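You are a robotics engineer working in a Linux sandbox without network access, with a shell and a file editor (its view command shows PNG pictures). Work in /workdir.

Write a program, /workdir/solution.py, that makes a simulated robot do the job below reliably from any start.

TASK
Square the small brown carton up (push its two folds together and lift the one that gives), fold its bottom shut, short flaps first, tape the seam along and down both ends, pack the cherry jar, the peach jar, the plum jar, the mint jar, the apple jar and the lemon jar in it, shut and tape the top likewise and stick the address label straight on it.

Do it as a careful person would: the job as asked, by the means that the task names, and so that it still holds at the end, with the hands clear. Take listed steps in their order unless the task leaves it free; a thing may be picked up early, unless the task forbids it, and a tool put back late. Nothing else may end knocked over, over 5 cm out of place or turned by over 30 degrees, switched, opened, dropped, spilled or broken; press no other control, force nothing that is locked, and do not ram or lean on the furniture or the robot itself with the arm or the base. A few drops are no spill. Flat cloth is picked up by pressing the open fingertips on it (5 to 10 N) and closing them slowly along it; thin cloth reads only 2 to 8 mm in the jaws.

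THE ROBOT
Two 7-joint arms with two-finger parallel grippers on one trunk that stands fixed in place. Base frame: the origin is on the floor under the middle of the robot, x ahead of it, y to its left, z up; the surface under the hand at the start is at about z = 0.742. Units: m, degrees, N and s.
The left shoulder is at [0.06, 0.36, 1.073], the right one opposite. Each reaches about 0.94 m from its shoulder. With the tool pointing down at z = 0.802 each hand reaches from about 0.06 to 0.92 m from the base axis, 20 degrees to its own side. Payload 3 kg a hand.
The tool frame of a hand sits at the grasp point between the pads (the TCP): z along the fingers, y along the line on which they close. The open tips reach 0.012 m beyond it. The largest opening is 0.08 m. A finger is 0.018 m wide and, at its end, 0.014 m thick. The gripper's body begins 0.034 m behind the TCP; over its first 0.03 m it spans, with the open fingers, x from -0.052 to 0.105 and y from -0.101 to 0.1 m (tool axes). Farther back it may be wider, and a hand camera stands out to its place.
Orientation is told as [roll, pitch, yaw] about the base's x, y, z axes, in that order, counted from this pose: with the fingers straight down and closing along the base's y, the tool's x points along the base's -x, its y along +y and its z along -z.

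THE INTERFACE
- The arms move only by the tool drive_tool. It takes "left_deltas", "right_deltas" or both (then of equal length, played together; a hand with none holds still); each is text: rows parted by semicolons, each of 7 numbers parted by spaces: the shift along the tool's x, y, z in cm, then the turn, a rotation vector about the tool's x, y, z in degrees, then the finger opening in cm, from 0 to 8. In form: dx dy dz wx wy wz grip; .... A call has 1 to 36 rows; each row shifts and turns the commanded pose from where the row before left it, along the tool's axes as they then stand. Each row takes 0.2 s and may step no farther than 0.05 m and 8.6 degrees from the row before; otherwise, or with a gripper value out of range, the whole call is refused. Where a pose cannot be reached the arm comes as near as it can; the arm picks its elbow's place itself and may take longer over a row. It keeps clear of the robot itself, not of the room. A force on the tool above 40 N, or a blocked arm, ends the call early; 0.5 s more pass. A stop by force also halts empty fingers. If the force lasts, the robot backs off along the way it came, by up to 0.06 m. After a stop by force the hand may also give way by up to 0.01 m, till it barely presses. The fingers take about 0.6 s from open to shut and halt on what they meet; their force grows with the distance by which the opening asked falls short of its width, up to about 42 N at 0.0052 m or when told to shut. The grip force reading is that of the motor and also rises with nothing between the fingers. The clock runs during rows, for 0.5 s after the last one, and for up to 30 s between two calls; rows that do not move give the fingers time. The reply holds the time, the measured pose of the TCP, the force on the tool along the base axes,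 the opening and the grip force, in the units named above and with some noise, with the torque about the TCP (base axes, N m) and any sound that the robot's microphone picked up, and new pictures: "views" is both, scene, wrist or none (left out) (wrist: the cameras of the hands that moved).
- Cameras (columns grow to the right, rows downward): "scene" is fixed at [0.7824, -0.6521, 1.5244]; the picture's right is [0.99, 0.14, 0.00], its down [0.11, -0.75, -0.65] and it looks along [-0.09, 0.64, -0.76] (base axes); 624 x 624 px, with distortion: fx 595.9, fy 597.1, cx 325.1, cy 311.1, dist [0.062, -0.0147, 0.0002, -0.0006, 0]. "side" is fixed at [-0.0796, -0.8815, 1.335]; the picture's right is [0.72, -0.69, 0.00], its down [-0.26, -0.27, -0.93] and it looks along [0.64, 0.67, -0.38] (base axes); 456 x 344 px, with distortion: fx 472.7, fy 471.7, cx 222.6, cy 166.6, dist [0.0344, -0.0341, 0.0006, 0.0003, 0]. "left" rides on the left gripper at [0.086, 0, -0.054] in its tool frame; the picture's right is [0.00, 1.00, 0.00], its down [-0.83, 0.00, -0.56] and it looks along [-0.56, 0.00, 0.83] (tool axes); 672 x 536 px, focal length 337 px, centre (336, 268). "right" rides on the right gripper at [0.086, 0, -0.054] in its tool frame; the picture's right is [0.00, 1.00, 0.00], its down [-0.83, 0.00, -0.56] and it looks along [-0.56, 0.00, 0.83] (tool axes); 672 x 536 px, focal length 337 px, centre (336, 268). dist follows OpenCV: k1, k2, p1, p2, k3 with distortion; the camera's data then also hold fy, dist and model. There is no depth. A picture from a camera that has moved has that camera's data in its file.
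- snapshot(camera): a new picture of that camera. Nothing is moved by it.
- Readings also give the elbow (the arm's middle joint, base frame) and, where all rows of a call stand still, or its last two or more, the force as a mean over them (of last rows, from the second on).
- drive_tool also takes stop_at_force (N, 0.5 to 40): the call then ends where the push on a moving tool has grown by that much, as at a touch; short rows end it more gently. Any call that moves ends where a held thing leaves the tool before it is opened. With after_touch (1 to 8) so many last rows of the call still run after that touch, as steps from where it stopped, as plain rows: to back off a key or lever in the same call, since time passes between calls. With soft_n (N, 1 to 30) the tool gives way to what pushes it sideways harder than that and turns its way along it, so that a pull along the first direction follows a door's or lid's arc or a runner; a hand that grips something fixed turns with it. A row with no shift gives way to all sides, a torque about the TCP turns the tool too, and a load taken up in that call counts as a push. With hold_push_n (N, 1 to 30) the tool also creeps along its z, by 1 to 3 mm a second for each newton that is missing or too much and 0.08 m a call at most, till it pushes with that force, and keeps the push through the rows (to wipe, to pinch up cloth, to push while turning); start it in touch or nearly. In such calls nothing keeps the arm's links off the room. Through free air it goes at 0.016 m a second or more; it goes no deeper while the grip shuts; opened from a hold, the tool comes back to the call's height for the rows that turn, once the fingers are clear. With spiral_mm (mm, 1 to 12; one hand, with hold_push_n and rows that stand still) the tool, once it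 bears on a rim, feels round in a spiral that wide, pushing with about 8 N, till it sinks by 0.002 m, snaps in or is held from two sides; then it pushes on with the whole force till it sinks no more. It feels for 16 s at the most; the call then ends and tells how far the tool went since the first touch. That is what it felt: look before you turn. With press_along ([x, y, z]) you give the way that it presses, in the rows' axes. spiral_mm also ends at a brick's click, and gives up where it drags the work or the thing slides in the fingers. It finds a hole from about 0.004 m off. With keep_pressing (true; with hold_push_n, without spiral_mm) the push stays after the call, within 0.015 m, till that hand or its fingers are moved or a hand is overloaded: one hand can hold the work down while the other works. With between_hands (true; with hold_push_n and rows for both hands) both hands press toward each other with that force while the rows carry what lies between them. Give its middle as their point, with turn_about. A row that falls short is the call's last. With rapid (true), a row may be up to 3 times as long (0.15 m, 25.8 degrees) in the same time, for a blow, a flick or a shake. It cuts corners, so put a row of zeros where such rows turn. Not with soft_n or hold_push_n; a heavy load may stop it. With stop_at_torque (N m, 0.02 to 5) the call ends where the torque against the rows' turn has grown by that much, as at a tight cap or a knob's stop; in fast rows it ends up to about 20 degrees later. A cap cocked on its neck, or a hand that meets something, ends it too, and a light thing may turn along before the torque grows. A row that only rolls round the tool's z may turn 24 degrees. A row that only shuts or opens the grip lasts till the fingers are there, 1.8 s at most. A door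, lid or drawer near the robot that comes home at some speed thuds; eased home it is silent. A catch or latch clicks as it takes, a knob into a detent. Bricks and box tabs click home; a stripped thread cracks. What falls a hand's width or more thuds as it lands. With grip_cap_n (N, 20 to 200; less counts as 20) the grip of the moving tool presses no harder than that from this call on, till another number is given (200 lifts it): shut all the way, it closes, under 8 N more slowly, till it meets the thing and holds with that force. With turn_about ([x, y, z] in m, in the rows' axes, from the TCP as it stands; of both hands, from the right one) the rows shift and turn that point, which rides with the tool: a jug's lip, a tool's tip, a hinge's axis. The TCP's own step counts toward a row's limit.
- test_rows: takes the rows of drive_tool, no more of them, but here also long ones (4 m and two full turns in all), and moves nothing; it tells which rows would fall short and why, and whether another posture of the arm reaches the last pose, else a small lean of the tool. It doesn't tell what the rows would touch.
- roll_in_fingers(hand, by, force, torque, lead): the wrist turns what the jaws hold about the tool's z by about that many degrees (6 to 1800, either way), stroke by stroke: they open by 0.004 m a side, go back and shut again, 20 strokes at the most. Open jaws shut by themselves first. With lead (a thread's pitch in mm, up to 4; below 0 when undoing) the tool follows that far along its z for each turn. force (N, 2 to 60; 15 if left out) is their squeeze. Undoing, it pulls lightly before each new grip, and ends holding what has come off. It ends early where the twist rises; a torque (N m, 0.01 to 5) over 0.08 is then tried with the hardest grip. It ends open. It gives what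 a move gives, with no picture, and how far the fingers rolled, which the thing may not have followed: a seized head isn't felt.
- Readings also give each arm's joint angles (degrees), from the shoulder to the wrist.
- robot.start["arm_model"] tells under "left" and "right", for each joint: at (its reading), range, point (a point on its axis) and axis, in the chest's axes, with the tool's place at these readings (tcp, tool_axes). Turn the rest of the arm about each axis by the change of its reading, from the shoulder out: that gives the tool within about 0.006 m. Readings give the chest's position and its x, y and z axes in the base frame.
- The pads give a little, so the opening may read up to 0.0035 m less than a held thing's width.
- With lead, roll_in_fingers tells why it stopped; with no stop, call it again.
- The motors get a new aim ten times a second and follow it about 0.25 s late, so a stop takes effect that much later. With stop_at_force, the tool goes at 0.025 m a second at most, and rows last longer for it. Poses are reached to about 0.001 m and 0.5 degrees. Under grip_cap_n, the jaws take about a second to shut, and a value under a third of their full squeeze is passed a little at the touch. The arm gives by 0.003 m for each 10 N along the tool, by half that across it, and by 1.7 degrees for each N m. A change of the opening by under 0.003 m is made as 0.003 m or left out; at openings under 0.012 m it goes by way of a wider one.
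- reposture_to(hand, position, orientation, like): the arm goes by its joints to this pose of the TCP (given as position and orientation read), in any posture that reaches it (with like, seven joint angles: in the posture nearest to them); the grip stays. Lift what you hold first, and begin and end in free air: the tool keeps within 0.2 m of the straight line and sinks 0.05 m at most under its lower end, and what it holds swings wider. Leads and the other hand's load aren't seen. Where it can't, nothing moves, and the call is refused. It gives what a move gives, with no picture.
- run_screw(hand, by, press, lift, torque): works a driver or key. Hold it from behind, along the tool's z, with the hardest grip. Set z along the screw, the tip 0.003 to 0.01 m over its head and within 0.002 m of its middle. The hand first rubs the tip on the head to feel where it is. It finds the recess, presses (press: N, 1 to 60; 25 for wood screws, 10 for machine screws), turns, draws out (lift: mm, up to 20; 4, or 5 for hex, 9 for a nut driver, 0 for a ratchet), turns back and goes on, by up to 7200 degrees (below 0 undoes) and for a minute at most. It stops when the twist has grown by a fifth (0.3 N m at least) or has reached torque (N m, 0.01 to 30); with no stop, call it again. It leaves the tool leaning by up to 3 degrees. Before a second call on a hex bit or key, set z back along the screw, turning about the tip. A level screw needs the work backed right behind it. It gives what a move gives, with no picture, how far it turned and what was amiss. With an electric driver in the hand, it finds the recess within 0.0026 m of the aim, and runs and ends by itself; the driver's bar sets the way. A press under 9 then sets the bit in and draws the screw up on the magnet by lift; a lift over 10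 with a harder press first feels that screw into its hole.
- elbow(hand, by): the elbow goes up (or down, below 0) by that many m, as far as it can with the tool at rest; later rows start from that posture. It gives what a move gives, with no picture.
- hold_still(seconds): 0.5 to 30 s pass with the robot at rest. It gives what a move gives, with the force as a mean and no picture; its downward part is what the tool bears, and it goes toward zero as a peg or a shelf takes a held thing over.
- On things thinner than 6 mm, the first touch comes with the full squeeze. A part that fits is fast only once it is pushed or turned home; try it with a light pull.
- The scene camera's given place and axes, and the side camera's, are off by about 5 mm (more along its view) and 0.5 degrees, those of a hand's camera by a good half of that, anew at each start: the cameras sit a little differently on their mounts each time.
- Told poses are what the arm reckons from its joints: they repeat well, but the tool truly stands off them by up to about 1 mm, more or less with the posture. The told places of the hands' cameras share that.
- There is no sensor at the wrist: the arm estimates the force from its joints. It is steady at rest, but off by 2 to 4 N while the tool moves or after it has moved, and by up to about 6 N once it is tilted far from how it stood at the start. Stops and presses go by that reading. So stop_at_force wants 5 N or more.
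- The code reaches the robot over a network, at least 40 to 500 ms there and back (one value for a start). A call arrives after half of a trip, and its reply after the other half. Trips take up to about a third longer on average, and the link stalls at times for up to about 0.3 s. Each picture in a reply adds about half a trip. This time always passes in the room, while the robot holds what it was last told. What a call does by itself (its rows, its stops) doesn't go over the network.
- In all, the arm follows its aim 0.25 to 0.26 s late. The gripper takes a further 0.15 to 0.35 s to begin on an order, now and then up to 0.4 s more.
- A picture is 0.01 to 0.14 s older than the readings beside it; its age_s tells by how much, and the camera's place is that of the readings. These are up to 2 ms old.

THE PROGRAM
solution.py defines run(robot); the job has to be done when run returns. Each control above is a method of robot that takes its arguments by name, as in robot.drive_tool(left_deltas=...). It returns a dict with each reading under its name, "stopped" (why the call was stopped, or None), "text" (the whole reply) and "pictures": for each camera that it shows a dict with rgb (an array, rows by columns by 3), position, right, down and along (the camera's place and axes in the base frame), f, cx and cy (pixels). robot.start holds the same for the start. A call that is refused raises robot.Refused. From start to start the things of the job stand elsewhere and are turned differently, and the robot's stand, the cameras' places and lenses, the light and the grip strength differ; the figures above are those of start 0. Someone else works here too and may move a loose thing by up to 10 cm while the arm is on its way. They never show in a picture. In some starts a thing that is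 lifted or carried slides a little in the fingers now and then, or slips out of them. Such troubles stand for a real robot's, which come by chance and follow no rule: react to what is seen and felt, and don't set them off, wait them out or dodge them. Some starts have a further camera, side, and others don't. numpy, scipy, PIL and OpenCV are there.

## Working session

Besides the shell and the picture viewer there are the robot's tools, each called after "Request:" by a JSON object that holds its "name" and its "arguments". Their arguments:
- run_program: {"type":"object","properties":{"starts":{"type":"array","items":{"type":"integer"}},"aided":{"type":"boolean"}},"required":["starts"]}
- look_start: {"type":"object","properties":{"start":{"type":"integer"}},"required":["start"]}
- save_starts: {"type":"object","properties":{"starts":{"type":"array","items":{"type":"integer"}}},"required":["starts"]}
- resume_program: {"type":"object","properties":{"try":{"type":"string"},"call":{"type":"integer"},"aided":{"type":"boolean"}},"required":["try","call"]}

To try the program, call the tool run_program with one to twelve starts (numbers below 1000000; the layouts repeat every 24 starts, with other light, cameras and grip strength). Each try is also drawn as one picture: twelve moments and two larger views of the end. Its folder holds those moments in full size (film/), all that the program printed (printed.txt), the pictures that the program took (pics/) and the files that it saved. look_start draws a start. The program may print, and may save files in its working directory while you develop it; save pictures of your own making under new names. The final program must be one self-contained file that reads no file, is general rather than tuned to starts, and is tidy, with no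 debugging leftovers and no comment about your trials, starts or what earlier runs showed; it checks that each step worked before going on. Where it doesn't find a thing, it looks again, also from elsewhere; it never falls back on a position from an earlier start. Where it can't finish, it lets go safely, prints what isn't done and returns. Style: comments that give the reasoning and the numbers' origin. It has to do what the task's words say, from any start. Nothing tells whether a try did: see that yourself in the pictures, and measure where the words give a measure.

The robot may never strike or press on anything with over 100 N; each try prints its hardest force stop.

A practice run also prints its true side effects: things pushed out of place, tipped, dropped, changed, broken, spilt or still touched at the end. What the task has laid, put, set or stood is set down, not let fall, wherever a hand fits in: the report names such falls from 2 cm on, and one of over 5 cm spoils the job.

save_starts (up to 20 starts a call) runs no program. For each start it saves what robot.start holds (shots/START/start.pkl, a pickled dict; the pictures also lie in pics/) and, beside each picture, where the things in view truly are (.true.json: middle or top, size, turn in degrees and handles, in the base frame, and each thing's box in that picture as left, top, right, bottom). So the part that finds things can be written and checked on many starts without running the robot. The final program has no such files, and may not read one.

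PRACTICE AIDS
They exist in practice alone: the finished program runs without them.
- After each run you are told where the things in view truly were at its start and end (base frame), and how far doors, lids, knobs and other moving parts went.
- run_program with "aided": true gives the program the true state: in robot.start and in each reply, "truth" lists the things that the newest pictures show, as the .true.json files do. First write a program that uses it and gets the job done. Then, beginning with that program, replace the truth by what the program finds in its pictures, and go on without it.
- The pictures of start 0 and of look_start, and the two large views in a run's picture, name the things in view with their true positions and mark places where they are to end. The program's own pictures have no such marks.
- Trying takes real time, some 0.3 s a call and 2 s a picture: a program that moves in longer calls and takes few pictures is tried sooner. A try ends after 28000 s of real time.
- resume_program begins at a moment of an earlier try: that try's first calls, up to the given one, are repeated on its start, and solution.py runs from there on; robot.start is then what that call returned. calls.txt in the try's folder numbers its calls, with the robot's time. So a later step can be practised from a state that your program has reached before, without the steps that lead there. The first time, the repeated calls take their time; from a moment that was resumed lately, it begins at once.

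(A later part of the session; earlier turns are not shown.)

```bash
        views = [arms.view(hand, arms.reply["pictures"][hand]) for hand in HANDS]
        # The carton lies where both hands reach; the stations are laid round it.
        middle = locate(views, lying_outline, cardness, TABLE, (0.69, 0.03, 0), (0.12, 0.15), 24)[0].origin[1]
        for shift in (vec(0, 0, 0), vec(-0.06, 0.03, 0.03), vec(0.02, -0.04, -0.03)):
            for x, across, z, yaw, roll, pitch in STATIONS:
                arms.both(lambda hand: [Pose(shift + (x, middle - 0.02 + SIDE[hand] * across, z),
                                             down(-SIDE[hand] * yaw, SIDE[hand] * roll, pitch), 8)], wait=1)
                views += arms.look(*HANDS)
            missing = self.read_room(views, middle)
            if not missing:
                return self.choose_work_place()
            views = views[-2 * len(STATIONS):]
        raise Trouble("not found: " + ", ".join(missing))

    def read_room(self, views, middle):
        """Finds everything in the survey's pictures and returns what is missing."""
        room = self.room
        lids = name_jars(gather_lids(views, (0.76, middle), (0.25, 0.55)), list(JAR_TINTS))
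        self.arms.mounts = fit_mounts([group for group in lids.values() if len(group) > 1])
        for view in views:
            view.remount(self.arms.mounts[view.hand])
        room.jars = {name: lid_place(group) for name, group in lids.items()}
        shares = {}
        self.flat, _, shares["carton"] = locate(views, lying_outline, cardness, TABLE, (0.69, middle, 0), 0.13, 24)
        room.gun, _, shares["tape gun"] = locate(views, gun_outline, redness, GUN_Z, (0.7, middle + 0.35, 0), 0.16, 36,
                                                 [0.012], [0.003])
        room.label, _, shares["label"] = locate(views, label_outline, whiteness, LABEL_Z, (0.78, middle - 0.36, 0), 0.19, 42)
        room.leaflet, _, shares["leaflet"] = locate(views, leaflet_outline, greyness, TABLE, (0.87, middle, 0), (0.06, 0.1), 6)
        room.front, right, room.wall = table_edges(views, middle)
        room.right = min(right, room.label.origin[1] - 0.06)  # the feeder stands on the table
        return [name for name, share in shares.items() if share < 0.35] + [
            name + " jar" for name in JAR_TINTS if len(lids.get(name, ())) < 2]

    def choose_work_place(self):
        """At the table's edge and turned by 20 degrees, both arms get round the carton, the gun too.

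        Of those places it takes the one nearest the middle that leaves the hands clear of gun and feeder.
        """
        def merit(box):
            poses = [fold_pose(box, hand, -88) + 0.025 * SIDE[hand] * box.left for hand in HANDS]
            poses += [clamp_pose(hand, box.at(-0.068, 0, 0.05), box.heading, 0, -0.025) for hand in HANDS]
            poses += [fold_pose(box, "right", 90), rim_pose(box, -0.068, 38)]
            free = min(self.room.room_for(pose, self.room.jars) for pose in poses)
            return min(free, 0.015) - 0.02 * abs(box.origin[1] - 0.02)

        self.work = max((Frame(self.room.front + 0.068, y, 20, UPRIGHT) for y in np.arange(-0.01, 0.131, 0.01)), key=merit)

    def find_lying(self, views, angle, spread):
        flat, (angle,), share = locate(views, lying_outline, cardness, TABLE, self.flat.pose, 0.12, 18, [angle], [spread])
        if share > 0.4:
            self.flat, self.angle = flat, angle
        return share > 0.4

    def look_at_lying(self, angle, spread):
        """Both cameras look in from above the folds."""
        arms = self.arms
        for shift in (0, -0.05, 0.04):
            flat = self.flat
            arms.together({hand: [arms.aim[hand].raised_to(0.93)] for hand in HANDS})
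            arms.together({"left": [Pose(flat.at(shift, 0.15, 0.24), flat.down(-90), 8)],
                           "right": [Pose(flat.at(shift, -0.17, 0.24), flat.down(0, 15), 8)]}, wait=1)
            views = arms.look(*HANDS)
            self.room.notice_jars(views, flat.origin[:2], (0.22, 0.42))
            if self.find_lying(views, angle, spread):
                return
        raise Trouble("the lying carton is not to be seen")

    def find_box(self, views, flaps):
        """Fits the standing carton, its long flaps at about these angles. Returns their angles, or None."""
        box, (*angles, skew), share = locate(views, top_outline, cardness, self.box.origin[2], self.box.pose, 0.12, 15,
                                             [*flaps, self.skew], [8, 8, 3])
        if share < 0.4:
            return None
        self.box, self.skew = box, skew
        return angles

    def look_at_box(self, flaps, hands=HANDS):
        """The hands' cameras look in from both sides."""
        for a, h in ((0, 0.15), (-0.04, 0.2), (0.04, 0.18)):
            box = self.box
            self.arms.together({hand: [Pose(box.at(a, 0.13 * SIDE[hand], h), box.down(-90 * SIDE[hand]), 8)]
                                for hand in hands}, wait=1)
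            angles = self.find_box(self.arms.look(*hands), flaps)
            if angles:
                return angles
        raise Trouble("the standing carton is not to be seen")

    # ------------------------------------------------------------ jars

    def hand_for(self, name):
        return "left" if self.room.jars[name][1] > self.work.origin[1] else "right"

    def keep_out(self):
        """Where the carton or the hands will come down to a jar's height."""
        zones = [(self.work, (-0.165, 0.165), (-0.09, 0.09)), (self.work, (-0.115, 0.125), (-0.16, 0.16)),
                 (self.work, (-0.09, -0.045), (-0.195, 0.195)),  # the cameras, when the carton is turned over
                 (self.room.gun, (GUN_GRIP - 0.02, GUN_GRIP + 0.02), (-0.055, 0.055))]
        if self.box is None:
            zones += [(self.flat, (-FLAT_DEPTH, FLAT_DEPTH), (-FOLD, FOLD)), (self.flat, (-0.101, 0.101), (0, FOLD + 0.08)),
                      (self.flat, (-0.025, 0.025), (-FOLD - 0.1, FOLD + 0.165))]
        return zones

    def in_the_way(self, lid, margin=0.006):
        return any(outside(*zone, lid) < JAR_R + margin for zone in self.keep_out())

    def packable(self, hand, name, lid):
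        return self.room.jar_grip(hand, name, lid + PACK_GRIP * Z, [0])[0] > 0.005

    def clear_the_table(self):
        """Sets aside the jars that are in the way, and those that an upright hand cannot take. Near ones go first."""
        for _ in range(2 * len(JAR_TINTS)):
            jars = self.room.jars
            due = [name for name, lid in jars.items()
                   if self.in_the_way(lid) or not self.packable(self.hand_for(name), name, lid)]
            if not due:
                return
            name = min(due, key=lambda name: jars[name][0])
            hand = self.hand_for(name)
            if self.arms.aim[other(hand)].place[2] < 1.0:
                self.withdraw(other(hand))
            self.set_aside(hand, name)
        raise Trouble("the jars cannot be cleared away")

    def free_spot(self, hand, name, lean):
        """The nearest free place to the table's front on the hand's side, with the yaw to set a jar down there."""
        room, side = self.room, SIDE[hand]
        spots = [vec(x, y, TABLE + JAR_H) for x in np.arange(room.front + 0.035, 0.82, 0.01)
                 for y in np.arange(room.right + 0.04, room.wall - 0.1, 0.01) if side * (y - self.work.origin[1]) > 0]
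        spots.sort(key=lambda spot: spot[0] + 0.4 * side * spot[1])
        for space in (0.022, 0.012):
            for spot in spots:
                foot = spot + circle(JAR_R, 12) - JAR_H * Z
                if self.in_the_way(spot, 0.012) or room.clearance(foot, [name]) < space:
                    continue
                free, yaw, _ = room.jar_grip(hand, name, spot + PARK_GRIP * Z, [lean])
                if free > 0.005 and self.packable(hand, name, spot):
                    return spot, yaw
        raise Trouble(f"no room for the {name} jar")

    def swing_to(self, hand, place, yaw, lean, **options):
        """Moves an upright hand, turning it the way round that its last joint allows."""
        start = self.arms.aim[hand]
        goal = upright_grip(place, yaw, lean, start.grip)
        twist = yaw_of(hand, goal) - yaw_of(hand, start)
        halfway = Pose((start.place + goal.place) / 2, turn(Z, -twist / 2) @ goal.axes, start.grip)
        self.arms.go(hand, *([halfway] if abs(twist) > 90 else []), goal, **options)

    def take_jar(self, hand, name, height, leans):
        """Looks at the jar from close above, grips it and lifts it. Returns the hand's lean."""
        arms, room = self.arms, self.room
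        arms.go(hand, arms.aim[hand].raised_to(0.9).opened(JAR_OPEN))
        hover = 0.05
        for _ in range(7):
            lid = room.jars[name]
            free, yaw, lean = room.jar_grip(hand, name, lid + height * Z, leans)
            if free < 0.002:
                raise Trouble(f"no way to grip the {name} jar")
            self.swing_to(hand, vec(*lid[:2], max(arms.aim[hand].place[2], 0.9)), yaw, lean)
            arms.go(hand, upright_grip(lid + hover * Z, yaw, lean, JAR_OPEN), step=0.03, wait=1)
            seen = room.notice_jars(arms.look(hand), lid[:2], 0.14, self.in_carton)
            moved = norm(room.jars[name] - lid) > 0.008
            if name in seen and hover < 0.1 and not moved:
                pose = upright_grip(room.jars[name] + height * Z, yaw, lean, JAR_OPEN)
                arms.go(hand, pose.raised_to(lid[2] + 0.025), pose, step=0.012, wait=1)
                arms.set_grip(hand, 0, grip_cap_n=200)
                if self.holds_jar(hand):
                    arms.go(hand, arms.aim[hand] + 0.02 * Z, step=0.01)
                    if self.holds_jar(hand):
                        return lean
                arms.go(hand, pose, pose + 0.05 * Z, step=0.012)
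            hover = 0.05 if name in seen else min(hover + 0.08, 0.25)  # from higher up it sees more
            arms.go(hand, arms.aim[hand].raised_to(0.9))
        raise Trouble(f"the {name} jar cannot be picked up")

    def holds_jar(self, hand):
        return abs(self.arms.opening(hand) - 2 * JAR_R) < 0.006

    def in_carton(self, place):
        return self.box is not None and outside(self.box, (-HALF_L, HALF_L), (-HALF_W, HALF_W), place) == 0

    def set_aside(self, hand, name):
        arms = self.arms
        lean = self.take_jar(hand, name, PARK_GRIP, (0, 8, 16, 24))
        spot, yaw = self.free_spot(hand, name, lean)
        carry = LABEL_Z + 0.015 + JAR_H + PARK_GRIP  # the jar's foot passes over the feeder
        arms.go(hand, arms.aim[hand].raised_to(carry), step=0.03)
        self.swing_to(hand, vec(*spot[:2], carry), yaw, lean, step=0.03)
        pose = upright_grip(spot + PARK_GRIP * Z, yaw, lean, 0)
        arms.go(hand, pose + 0.02 * Z, step=0.02)
        arms.go(hand, pose, step=0.005, wait=1)
        arms.set_grip(hand, JAR_OPEN)
        arms.go(hand, arms.aim[hand].raised_to(0.9), step=0.025)
        self.room.jars[name] = spot

    # ------------------------------------------------------------ squaring up

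    def square_up(self):
        """Pushes the folds together and lifts the right one, whose hinge lies higher, till the walls stand upright."""
        # The fingers' edges are set at the two hinges; a carton that stays flat is tried a little higher or lower.
        for left, right in ((0.0027, 0.0085), (0.0017, 0.0095), (0.002, 0.0075), (0.0035, 0.0085)):
            for _ in range(3):
                self.clear_the_table()
                self.look_at_lying(self.angle, 0.1 if self.angle < 5 else 6)
                if not any(map(self.in_the_way, self.room.jars.values())):
                    break
            if self.open_by_folds({"left": left, "right": right}):
                self.look_at_lying(30, 6)
                if self.angle > 18:
                    return
        raise Trouble("the carton stays flat")

    def open_by_folds(self, heights):
        arms, flat = self.arms, self.flat

        def follow(angles, push, **options):
            poses = [squeeze_poses(flat, angle, push(angle), heights) for angle in angles]
            arms.both(lambda hand: [pose[hand] for pose in poses], wait=1, **options)

        # Beside the folds the fingers touch the table, which tells their true height.
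        beside = squeeze_poses(flat, 2, -0.015, {"left": -0.0025, "right": -0.0025})
        arms.both(lambda hand: [beside[hand].raised_to(0.9), beside[hand] + 0.02 * Z], step=0.03)
        arms.both(lambda hand: [beside[hand]], step=0.005, wait=2)
        heights = {hand: heights[hand] + np.clip(arms.lag(hand)[2] - 0.0025, -0.002, 0.002) for hand in HANDS}
        follow([2], lambda angle: -0.015)
        follow([2], lambda angle: 0.012, step=0.005)  # about 22 N

        def push(angle):
            return np.interp(angle, [8, 20, 40], [0.012, 0.006, 0.002])

        follow(range(4, 35, 2), push, step=0.01)
        # If the walls have risen, the folds are now 0.345 m apart; a carton that lifts like a plank keeps its 0.36.
        span = norm(arms.reading("left").world(vec(-0.009, 0, TIP)) - arms.reading("right").world(vec(0, -0.04, TIP)))
        opened = span < 0.351
        if opened:
            follow(range(36, 93, 2), push, step=0.01)
            follow(range(92, 19, -3), lambda angle: push(angle) - 0.008, step=0.02)
        else:
            follow(range(32, 1, -3), push, step=0.01)
        arms.both(lambda hand: [arms.aim[hand] + 0.025 * SIDE[hand] * flat.left + 0.003 * Z], step=0.006)
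        arms.both(lambda hand: [arms.aim[hand].raised_to(0.93)], step=0.03)
        return opened

    def stand_bottom_up(self):
        """Stands the carton on its top flaps and opens it past square, since its creases spring back by 48 degrees."""
        arms, flat = self.arms, self.flat
        self.withdraw("right")
        # The upper wall's bottom flap is pinched in line with the carton's balance point.
        offset = -HALF_W * cos(self.angle)
        crease = flat.at(-WALL_H / 2, FOLD - HALF_L + offset, 0.0055 + 2 * HALF_W * sin(self.angle))

        def carrying(place, heading, dip, grip=0):
            return Pose(place, turn(Z, heading) @ down(-90, 0, dip - 90), grip)

        # The hand dips by 25 degrees to keep its body off the table.
        pinch = carrying(crease + PINCH * (Z * sin(20) - flat.along * cos(20)), flat.heading, 25, 8)
        ready = pinch - 0.045 * flat.along
        arms.repose("left", carrying(ready.place + vec(0, 0, 0.16), flat.heading, 50), STAND_POSTURE)
        arms.go("left", ready + 0.03 * Z, ready)
        arms.go("left", pinch, step=0.015, wait=1)
        self.pinch_flap("left")

        def hanging(dip, free):
            """The height at which the carton, hanging from the flap, is that far off the table."""
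            return TABLE + (PINCH + WALL_H + FLAP) * sin(dip) + 0.08 * cos(dip) + free

        box = Frame(*self.work.pose, BOTTOM_UP)
        angle = self.angle + 16  # off its side, its weight no longer holds it half shut
        stand = shear_pose(box, "left", angle, offset, 0, 0)
        arms.go("left", *[carrying(vec(*pinch.place[:2], hanging(dip, 0.02)), flat.heading, dip) for dip in range(25, 91, 13)],
                step=0.025, swing=6)
        arms.go("left", arms.aim["left"].raised_to(hanging(90, 0.09)), stand + 0.09 * Z, stand + 0.02 * Z, step=0.025, swing=6)
        arms.go("left", stand - 0.001 * Z, step=0.005, wait=2)
        self.box = box

        arms.go("left", shear_pose(box, "left", angle, offset, 22, 0), swing=5)
        pinch = shear_pose(box, "right", angle, offset, 12, 6)
        arms.repose("right", pinch + 0.08 * Z - 0.03 * box.left)
        arms.go("right", pinch + 0.05 * Z, pinch, step=0.02, wait=1)
        self.pinch_flap("right")

        def shear(angles, **options):
            arms.both(lambda hand: [shear_pose(box, hand, each, offset, 22, 0) for each in angles], **options)

        shear(np.linspace(angle, 125, 20))
        for each in range(128, 147, 3):
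            shear([each], wait=2)
        shear(np.linspace(140, 92, 11), wait=1)
        arms.both(lambda hand: [shear_pose(box, hand, 92, offset, 14, 0)], wait=1)
        for hand in ("right", "left"):
            arms.set_grip(hand, 4)
        arms.both(lambda hand: [arms.aim[hand] + 0.07 * Z + 0.04 * SIDE[hand] * box.left], step=0.025)

    def pinch_flap(self, hand):
        self.arms.set_grip(hand, 0, grip_cap_n=25)
        if not 0.0015 < self.arms.opening(hand) < 0.008:
            raise Trouble("the fingers missed the flap")

    # ------------------------------------------------------------ folding

    def splay(self):
        """Bends the long flaps out of the way. From 150 degrees they spring back to level."""
        arms, box = self.arms, self.box
        for hand in HANDS:
            arms.repose(hand, Pose(box.at(0, 0.14 * SIDE[hand], 0.17), box.down(-90 * SIDE[hand]), 0))
        arms.both(lambda hand: [splay_pose(box, hand, 12) + 0.06 * Z, splay_pose(box, hand, 12)], step=0.025)
        arms.both(lambda hand: [splay_pose(box, hand, angle) for angle in range(0, -151, -10)], wait=8)
        arms.both(lambda hand: [splay_pose(box, hand, angle) for angle in range(-135, -59, 15)]
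                  + [splay_pose(box, hand, -60) + 0.08 * Z])
        self.spread = self.look_at_box((-85, -85))
        if max(self.spread) > -60:
            raise Trouble("a long flap does not stay out of the way")

    def fold_shut(self, deepest):
        """Short flaps first, then the long ones. The right hand is left holding both of these down."""
        arms, box = self.arms, self.box
        # The short flaps are overbent, both at once so that the carton stays put; they then rest at about 60 degrees.
        start = {hand: crease_pose(box, self.skew, hand, -24) for hand in HANDS}
        arms.repose("right", start["right"] + 0.1 * Z, (0, 0, 35, 135, 15, 30, -6))
        arms.repose("left", start["left"] + 0.1 * Z, (-5, 30, 30, 90, -5, 50, -130))
        arms.both(lambda hand: [start[hand] + 0.05 * Z, start[hand]], step=0.025)
        arms.both(lambda hand: [crease_pose(box, self.skew, hand, angle) for angle in np.linspace(0, deepest, 12)], wait=12)
        arms.both(lambda hand: [crease_pose(box, self.skew, hand, angle) for angle in np.arange(deepest, 29, -15)]
                  + [crease_pose(box, self.skew, hand, 30) + 0.1 * Z])
        self.spread = self.look_at_box(self.spread)
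        box = self.box

        # The right fingers hold both short flaps down on the wall's edge, which also anchors the carton.
        hold = rim_pose(box, -0.074, 10)
        arms.together({"left": [Pose(box.at(-0.02, 0.2, 0.15), box.down(-90, -30), 8)], "right": [hold + 0.1 * Z]})
        arms.go("right", hold + 0.05 * Z, hold - 0.007 * Z, step=0.015, wait=2)
        for hand, rest, press in zip(HANDS, self.spread, (0.006, 0.003)):
            if hand == "right":
                arms.go(hand, hold + 0.05 * Z - 0.02 * box.left)
            beside = fold_pose(box, hand, rest) + 0.025 * SIDE[hand] * box.left
            arms.go(hand, beside + 0.06 * Z, beside)
            arms.go(hand, *[fold_pose(box, hand, angle) for angle in np.linspace(rest, 90, 19)],
                    fold_pose(box, hand, 90) - press * Z, wait=2)
        # The right hand turns about its near finger till the far one lies on the left flap, and frees the left hand.
        pressing, pivot = arms.aim["right"], box.at(-0.012, 0.05 - HALF_W, CARD / 2)
        twisted = pressing.turned(turn(Z, 33), pivot)
        arms.go("right", *[pressing.turned(turn(Z, angle) @ turn(box.left, -3), pivot) for angle in (0, 8, 16, 24, 33)],
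                twisted, twisted - 0.005 * Z, wait=2)
        shut = fold_pose(box, "left", 90)
        arms.go("left", shut + 0.01 * box.left + 0.015 * Z, shut + 0.12 * box.left + 0.08 * Z)
        if min(self.look_at_box((90, 90), ["left"])) < 75:
            raise Trouble("the long flaps are not shut")

    # ------------------------------------------------------------ taping

    def take_gun(self):
        """Returns the pose in which it was gripped."""
        arms, room = self.arms, self.room
        for shift in (0, -0.04, 0.02, -0.02):
            gun, views = room.gun, []
            for a, n, yaw in ((0.04, -0.05, -90), (GUN_GRIP, 0, -180)):
                arms.repose("left", Pose(gun.at(a + shift, n, 0.21), gun.down(yaw), 8))
                views += arms.look("left")
            gun, _, share = locate(views, gun_outline, redness, GUN_Z, gun.pose, 0.12, 21, [0.012], [0.003])
            if share < 0.4:
                continue
            moved, room.gun = norm(gun.origin - room.gun.origin) > 0.02, gun
            if moved:
                continue
            pose = Pose(gun.at(GUN_GRIP, 0), gun.down(-180), 5)
            arms.go("left", pose + 0.05 * Z, step=0.03)
            arms.go("left", pose, step=0.015, wait=1)
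            arms.set_grip("left", 0, grip_cap_n=200)
            if abs(arms.opening("left") - 0.022) < 0.004:
                arms.shift("left", 0.02 * Z, step=0.01)
                arms.shift("left", 0.13 * Z, step=0.03)
                return pose
            arms.go("left", pose, pose + 0.2 * Z, step=0.025)
        raise Trouble("the tape gun cannot be picked up")

    def feel(self, pose_at, start, way):
        """Moves the roller on in steps of 2 mm till it lags, and returns where it touched."""
        arms = self.arms
        direction = (pose_at(start + way).place - pose_at(start).place)
        arms.go("left", pose_at(start), step=0.012, wait=2)
        free = arms.lag("left", ROLLER)
        for step in np.arange(0.002, 0.026, 0.002):
            arms.go("left", pose_at(start + way * step), wait=2)
            behind = (free - arms.lag("left", ROLLER)) @ direction
            if behind > 0.002:
                return start + way * (step - behind)
        raise Trouble("the roller does not meet the carton")

    def tape(self):
        """One strip: up the near wall, along the seam and down the far wall, where the blade cuts it."""
        arms, box = self.arms, self.box
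        home = self.take_gun()
        tail, touch = -0.053, HALF_L + CARD / 2 + ROLLER_R

        def roll(*path, **options):
            arms.sounds = ""
            arms.go("left", *[gun_pose(box, *point) for point in path], **options)
            return arms.sounds

        over = vec(0.62, box.origin[1] + 0.25, 1.1)
        arms.go("left", Pose(over, turn(Y, 35) @ home.axes, 0), gun_pose(box, -0.128, 0.06, 90, 0.08))
        roll((-touch - 0.02, 0.03, 90), (-touch - 0.02, tail, 90))
        near = self.feel(lambda a: gun_pose(box, a, tail, 90), -touch - 0.012, 1)
        # The tape takes from 2.5 N on, which is 3.5 mm; from 7 mm on the gun pries the fingers open.
        roll((near + 0.005, tail, 90), step=0.002, wait=2)
        if "rip" not in roll((near + 0.005, -0.011, 90), step=0.008, wait=1):
            raise Trouble("the tape does not take")
        # Under load the roller locks on the edge, so it is eased round it.
        roll((near + 0.003, 0.001, 92), (near + 0.005, 0.009, 94), (near + 0.011, 0.015, 96), (near + 0.02, 0.017, 100),
             step=0.008)
        top = self.feel(lambda h: gun_pose(box, near + 0.021, h, 100), 0.018, -1) - 0.003
        roll((near + 0.044, top, 100), step=0.008, wait=1)
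        # The tape now holds the flaps. The right hand moves off the seam and pins the carton by its wall.
        hold = rim_pose(box, -0.068, 38)
        arms.go("right", arms.aim["right"] + 0.02 * Z, hold + 0.025 * Z, hold - 0.005 * Z, step=0.02, wait=2)
        # The gun tips back on the way: below 135 degrees its blade would meet the far wall first.
        far = near + 2 * touch
        if "rip" not in roll((0, top, 104), (0.046, top, 115), (far - 0.029, top, 138), step=0.012, swing=5):
            raise Trouble("the tape does not run")
        roll((far - 0.016, top - 0.001, 138), (far - 0.004, top, 138), (far + 0.004, 0.004, 138), step=0.005)
        far = self.feel(lambda a: gun_pose(box, a, -0.014, 138), far + 0.005, -1) - 0.004
        roll((far, -0.014, 138), (far, tail, 138), step=0.007, wait=2)
        for pitch, back in ((134, 0), (130, 0.001), (126, 0.003), (122, 0.005), (118, 0.006), (114, 0.007)):
            if "snap" in roll((far + back, tail, pitch), swing=2, wait=2):
                break
        else:
            raise Trouble("the tape is not cut")
        roll((far + 0.014, tail, pitch), (far + 0.016, 0.04, 115), step=0.02)
        roll((0.05, 0.08, 90, 0.1))

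        home = home.opened(0)
        arms.go("left", Pose(over, turn(Y, 30) @ home.axes, 0), home + 0.1 * Z)
        arms.go("left", home + 0.02 * Z, step=0.02)
        arms.go("left", home, step=0.006, wait=2)
        arms.set_grip("left", 5)
        arms.shift("left", 0.2 * Z)
        arms.go("right", hold + 0.1 * Z)
        for hand in HANDS:
            arms.repose(hand, Pose(box.at(0, 0.15 * SIDE[hand], 0.16), box.down(-90 * SIDE[hand]), 8))
        if min(self.look_at_box((90, 90))) < 80:
            raise Trouble("the tape does not hold the flaps")

    # ------------------------------------------------------------ turning over

    def turn_over(self):
        """Both hands lay the carton on its far end; then the left one lifts it upright by a flap."""
        arms, box, work = self.arms, self.box, self.work
        # The hands clamp it near the end that comes up, so that they stay high over the table.
        start, heading = box.at(-0.068, 0, -0.024), 10
        lying = vec(work.origin[0] + 0.07, work.origin[1] - 0.02, TABLE + HALF_L + CARD / 2 + 0.068)
        rim = FLAP + WALL_H - 0.023  # from the clamp to the open flaps' edges

        def clamp(*stages, **options):
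            arms.both(lambda hand: [clamp_pose(hand, *stage) for stage in stages], **options)

        for hand, like in (("left", (15, 25, 0, 125, 120, 70, -160)), ("right", (-10, 45, 20, 90, 65, 85, -130))):
            arms.repose(hand, clamp_pose(hand, start + 0.15 * Z, box.heading, 0, -0.04), like)
        clamp((start, box.heading, 0, -0.025), (start, box.heading, 0, -0.008), step=0.025)
        clamp((start, box.heading, 0, 0.005), step=0.003, wait=2)  # about 9 N
        arc = []
        for roll in np.linspace(0, 90, 13):
            place = start + (lying - start) * roll / 90
            place[2] = TABLE + 0.02 + (lying[2] - TABLE) * sin(roll) + rim * cos(roll)
            arc.append((place, box.heading + (heading - box.heading) * roll / 90, roll, 0.005))
        clamp(*arc, step=0.02)
        clamp((lying, heading, 90, 0.005), step=0.005, wait=2)
        clamp((lying, heading, 90, -0.006), step=0.004)
        clamp((lying + 0.02 * Z, heading, 90, -0.03), (lying + 0.12 * Z, heading, 90, -0.05))
        self.withdraw("right")

        def carrying(place, yaw, roll, grip=0):
            return Pose(place, turn(Z, yaw) @ down(180, 0, roll - 90), grip)

        ahead = turn(Z, heading)
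        pinch = carrying(lying + ahead @ vec(0.022 - rim, HALF_W, -0.058), heading, 0, 4)
        arms.repose("left", Pose((0.48, work.origin[1] + 0.18, 1.08), down(-90), 4))
        arms.repose("left", pinch + ahead @ vec(-0.08, 0.02, 0.12), (50, 32, 0, 135, -120, 85, -14))
        arms.go("left", pinch - 0.05 * ahead[:, 0], pinch, step=0.02, wait=1)
        self.pinch_flap("left")
        stand, arc = work.at(0.01, HALF_W, FLAP - 0.022), []
        for roll in np.linspace(0, 90, 13):
            place = pinch.place + (stand - pinch.place) * roll / 90
            place[2] = TABLE + 0.025 + (pinch.place[2] - TABLE) * cos(roll) + (stand[2] - TABLE) * sin(roll)
            arc.append(carrying(place, heading + (work.heading - heading) * roll / 90, roll))
        arms.go("left", *arc, step=0.02)
        arms.go("left", carrying(stand, work.heading, 90), step=0.006, wait=2)
        arms.set_grip("left", 3)
        arms.shift("left", 0.1 * Z)
        self.box = work

    # ------------------------------------------------------------ packing

    def pack(self):
        for name, slot in zip(JAR_TINTS, SLOTS):
            hand = self.hand_for(name)
            if abs(self.arms.aim[other(hand)].place[1] - self.box.origin[1]) < 0.2:
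                self.withdraw(other(hand))
            self.pack_jar(hand, name, *slot)
        for hand in HANDS:
            self.arms.repose(hand, Pose(self.box.at(0, 0.15 * SIDE[hand], 0.16), self.box.down(-90 * SIDE[hand]), 8))
        self.spread = self.look_at_box(self.spread)

    def pack_jar(self, hand, name, a, n, yaw, lean, push):
        arms, side = self.arms, SIDE[hand]
        arms.go(hand, arms.aim[hand].raised_to(0.945))
        self.take_jar(hand, name, PACK_GRIP, [lean])
        del self.room.jars[name]
        box = self.box
        yaw += box.heading

        def at(a, n, h, grip=0):
            return upright_grip(box.at(a, n, h), yaw, lean, grip)

        # The jar comes in from the side, between the short flaps. At the ends the floor is two cards thick.
        low = TABLE + (2 * CARD if a else CARD) + JAR_H + PACK_GRIP - UPRIGHT
        arms.go(hand, arms.aim[hand].raised_to(0.93), step=0.03)
        self.swing_to(hand, box.at(0.9 * a, 0.17 * side, 0.11), yaw, lean)
        arms.go(hand, at(0.9 * a, n, 0.11), at(a, n, 0.06), wait=1)
        arms.go(hand, at(a, n, low + 0.006), step=0.012, wait=1)
        arms.go(hand, at(a, n, low), step=0.003, wait=2)
        if not self.holds_jar(hand):
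            raise Trouble(f"the {name} jar slipped out")
        arms.set_grip(hand, 5.4)
        arms.shift(hand, 0.025 * Z, step=0.012)
        if push:
            arms.go(hand, at(a, n - 0.045 * push, low + 0.025), at(a, n - 0.045 * push, low), step=0.012, wait=1)
            arms.go(hand, at(a, 0.0115 * push, low), step=0.005, wait=2)
            arms.go(hand, at(a, 0.005 * push, low), at(a, 0.005 * push, low + 0.03), step=0.015)
        arms.go(hand, at(0.8 * a, 0, 0.11, JAR_OPEN))

    # ------------------------------------------------------------ the label

    def take_label(self):
        arms, room = self.arms, self.room
        for shift in (0, -0.04, 0.02, -0.02):
            label = room.label
            arms.repose("right", Pose(label.at(shift - 0.07, 0, 0.17), label.down(), 8))
            label, _, share = locate(arms.look("right"), label_outline, whiteness, LABEL_Z, label.pose, 0.12, 21)
            if share < 0.6:
                continue
            room.label = label
            # Its near end sticks out of the feeder. It is pinched a little above its plane, so as not to lever it.
            pinch = label_pose(label.at(LABEL_BITE - LABEL_L / 2, 0, 0.004), label.heading, 3)
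            arms.repose("right", pinch - 0.06 * label.along + 0.12 * Z, (-70, 70, 63, 122, -150, 36, 0))
            arms.go("right", pinch - 0.04 * label.along, pinch, step=0.02, wait=1)
            arms.set_grip("right", 1.4)
            arms.set_grip("right", 0, grip_cap_n=25)
            arms.shift("right", 0.02 * Z, step=0.005)
            arms.shift("right", 0.04 * Z + 0.01 * label.along, step=0.008)
            arms.shift("right", 0.07 * Z + 0.01 * label.along, step=0.015)
            return
        raise Trouble("the label is not to be seen")

    def stick_label(self):
        """On the right top flap, beside the seam, as the leaflet shows."""
        arms, box = self.arms, self.box
        self.withdraw("left")
        self.take_label()
        n, free = -0.034, LABEL_L - LABEL_BITE

        def laying(h, back=0.0, grip=0):
            """The label hangs at 46 degrees. Its far end lands first, and the hand sinks round that end."""
            chord = free - np.interp(h, [0.018, 0.05], [0.0025, 0.0005])
            a = LABEL_L / 2 - np.sqrt(chord ** 2 - min(h, 0.07) ** 2)
            return label_pose(box.at(a - back, n, CARD / 2 + h), box.heading, grip)

        arms.go("right", laying(0.13), laying(0.09), step=0.03, wait=2)
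        arms.go("right", *map(laying, (0.07, 0.06, 0.05, 0.04, 0.03, 0.024, 0.019)), step=0.006, wait=1)
        # The glue holds on to the lower finger, which is therefore drawn out slowly, along the label.
        arms.set_grip("right", 1.2)
        arms.go("right", laying(0.019, 0.035, 1.2), step=0.004, wait=1)
        arms.go("right", label_pose(box.at(-0.12, n, 0.14), box.heading, 1.2))

        # Leaning, the shut fingers slide over it on their smooth backs and rub it down with about 6 N.
        def rubbing(a, across, h):
            return touching(box.at(a, n + across, CARD / 2 + h), Z, box.down(90, 25), 0)

        arms.repose("right", rubbing(0, 0, 0.15))
        for across in (0, 0.026, -0.026):
            arms.go("right", rubbing(0.02, across, 0.015), step=0.025)
            arms.go("right", rubbing(0.02, across, -0.002), step=0.005)
            arms.go("right", rubbing(-0.045, across, -0.002), rubbing(0.045, across, -0.002), rubbing(0.045, across, 0.015),
                    step=0.01)
        arms.go("right", Pose(box.at(0, -0.1, 0.14), box.down(90), 8), wait=1)
        label, _, share = locate(arms.look("right"), label_outline, whiteness, UPRIGHT + CARD / 2,
                                 (*box.at(0, n)[:2], box.heading), 0.04, 21)
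        self.withdraw("right")
        if share < 0.5 or abs(label.heading - box.heading) > 5:
            raise Trouble("the label does not lie straight")

    # ------------------------------------------------------------ all of it

    def steps(self):
        return [("find the things", self.survey),
                ("square the carton up", self.square_up),
                ("stand it bottom up", self.stand_bottom_up),
                ("spread the long bottom flaps", self.splay),
                ("fold the bottom shut", lambda: self.fold_shut(112)),
                ("tape the bottom", self.tape),
                ("turn the carton over", self.turn_over),
                ("spread the long top flaps", self.splay),
                ("pack the jars", self.pack),
                ("fold the top shut", lambda: self.fold_shut(106)),  # the jars stop the short flaps sooner
                ("tape the top", self.tape),
                ("stick the label on", self.stick_label)]

    def let_go(self):
        pass


LABEL_BITE = 0.015
STAND_POSTURE = (20, 10, 10, 130, 0, 20, -60)


def other(hand):
    return HANDS[hand == "left"]


def run(robot):
    job = Job(robot)
    steps = job.steps()
    for index, (name, step) in enumerate(steps):
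        try:
            step()
        except (Trouble, robot.Refused) as trouble:
            job.let_go()
            print(f"Stopped: {trouble}. Not done: {'; '.join(name for name, _ in steps[index:])}.")
            return
    print("The carton is packed, taped and labelled.")
E
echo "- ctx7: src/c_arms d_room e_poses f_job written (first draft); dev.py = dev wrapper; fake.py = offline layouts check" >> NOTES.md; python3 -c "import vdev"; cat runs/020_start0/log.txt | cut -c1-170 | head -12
```

```text
   r [0.5496, -0.4005, 0.9994] [0.1, -0.3, 0.2] F [-0.8, 0.1, -1.4] T [-0.1, 0.06, 0.03] g 0.08 0.0 [-8, -4, 3, 135, 0, 49, -5]  
   l [0.5203, -0.0192, 0.8355] [90.0, 0.0, -80.0] F [4.8, 0.3, 2.3] T [-0.61, 0.53, 0.15] g 0.0502 0.1 [46, 41, 11, 122, -116, 89, 71]  
  snap left  [0.676, 0.04, 0.744] yaw -90.0 tilt 0; babo 0.0; frbo 0.1; lebo 0.3; ribo 0.0; bawa 145.0; lewa 35.0; riwa 35.0
   l [0.5718, -0.019, 0.8346] [89.8, 0.2, -80.2] F [4.4, 1.5, 1.8] T [-0.3, 0.54, -0.01] g 0.0502 0.1 [44, 43, 8, 116, -120, 84, 69]  
   l [0.5719, -0.0193, 0.8347] [89.9, 0.1, -80.3] F [4.5, 1.3, 1.7] T [-0.3, 0.5, -0.01] g 0.0034 25.6 [44, 43, 8, 116, -120, 84, 69]  
  snap scene  [0.676, 0.039, 0.744] yaw -90.0 tilt 0; babo -0.1; frbo 0.1; lebo 0.3; ribo 0.0; bawa 144.6; lewa 35.4; riwa 35.4
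   l [0.7002, -0.0207, 0.9898] [-0.1, 10.0, -90.2] F [-0.9, 0.8, -1.9] T [-0.01, -0.12, -0.03] g 0.0034 25.8 [18, 49, 26, 59, -27, 82, -48]  
  snap scene  [0.58, 0.009, 0.881] yaw -90.0 tilt 88; babo -1.8; lebo 0.3; bawa 127.9; frbo 0.1; ribo 0.0; lewa 52.1; riwa 52.1
  snap side  [0.58, 0.01, 0.882] yaw -90.0 tilt 88; babo -1.8; lebo 0.3; bawa 127.9; frbo 0.1; ribo 0.0; lewa 52.1; riwa 52.1
   l [0.7007, -0.0199, 0.9691] [0.0, 9.7, -90.2] F [-0.8, 3.0, 2.0] T [-0.35, -0.03, 0.03] g 0.0034 25.6 [18, 49, 25, 62, -27, 79, -47]  
  snap scene  [0.58, 0.01, 0.864] yaw -90.0 tilt 90; babo -0.2; lebo 0.3; bawa 128.4; frbo 0.1; ribo 0.0; lewa 51.6; riwa 51.6
   l [0.7, -0.0196, 0.9683] [-0.2, 10.1, -90.1] F [-0.9, 0.8, -1.0] T [-0.01, 0.02, -0.06] g 0.0496 0.0 [18, 49, 25, 62, -27, 80, -47]  
```

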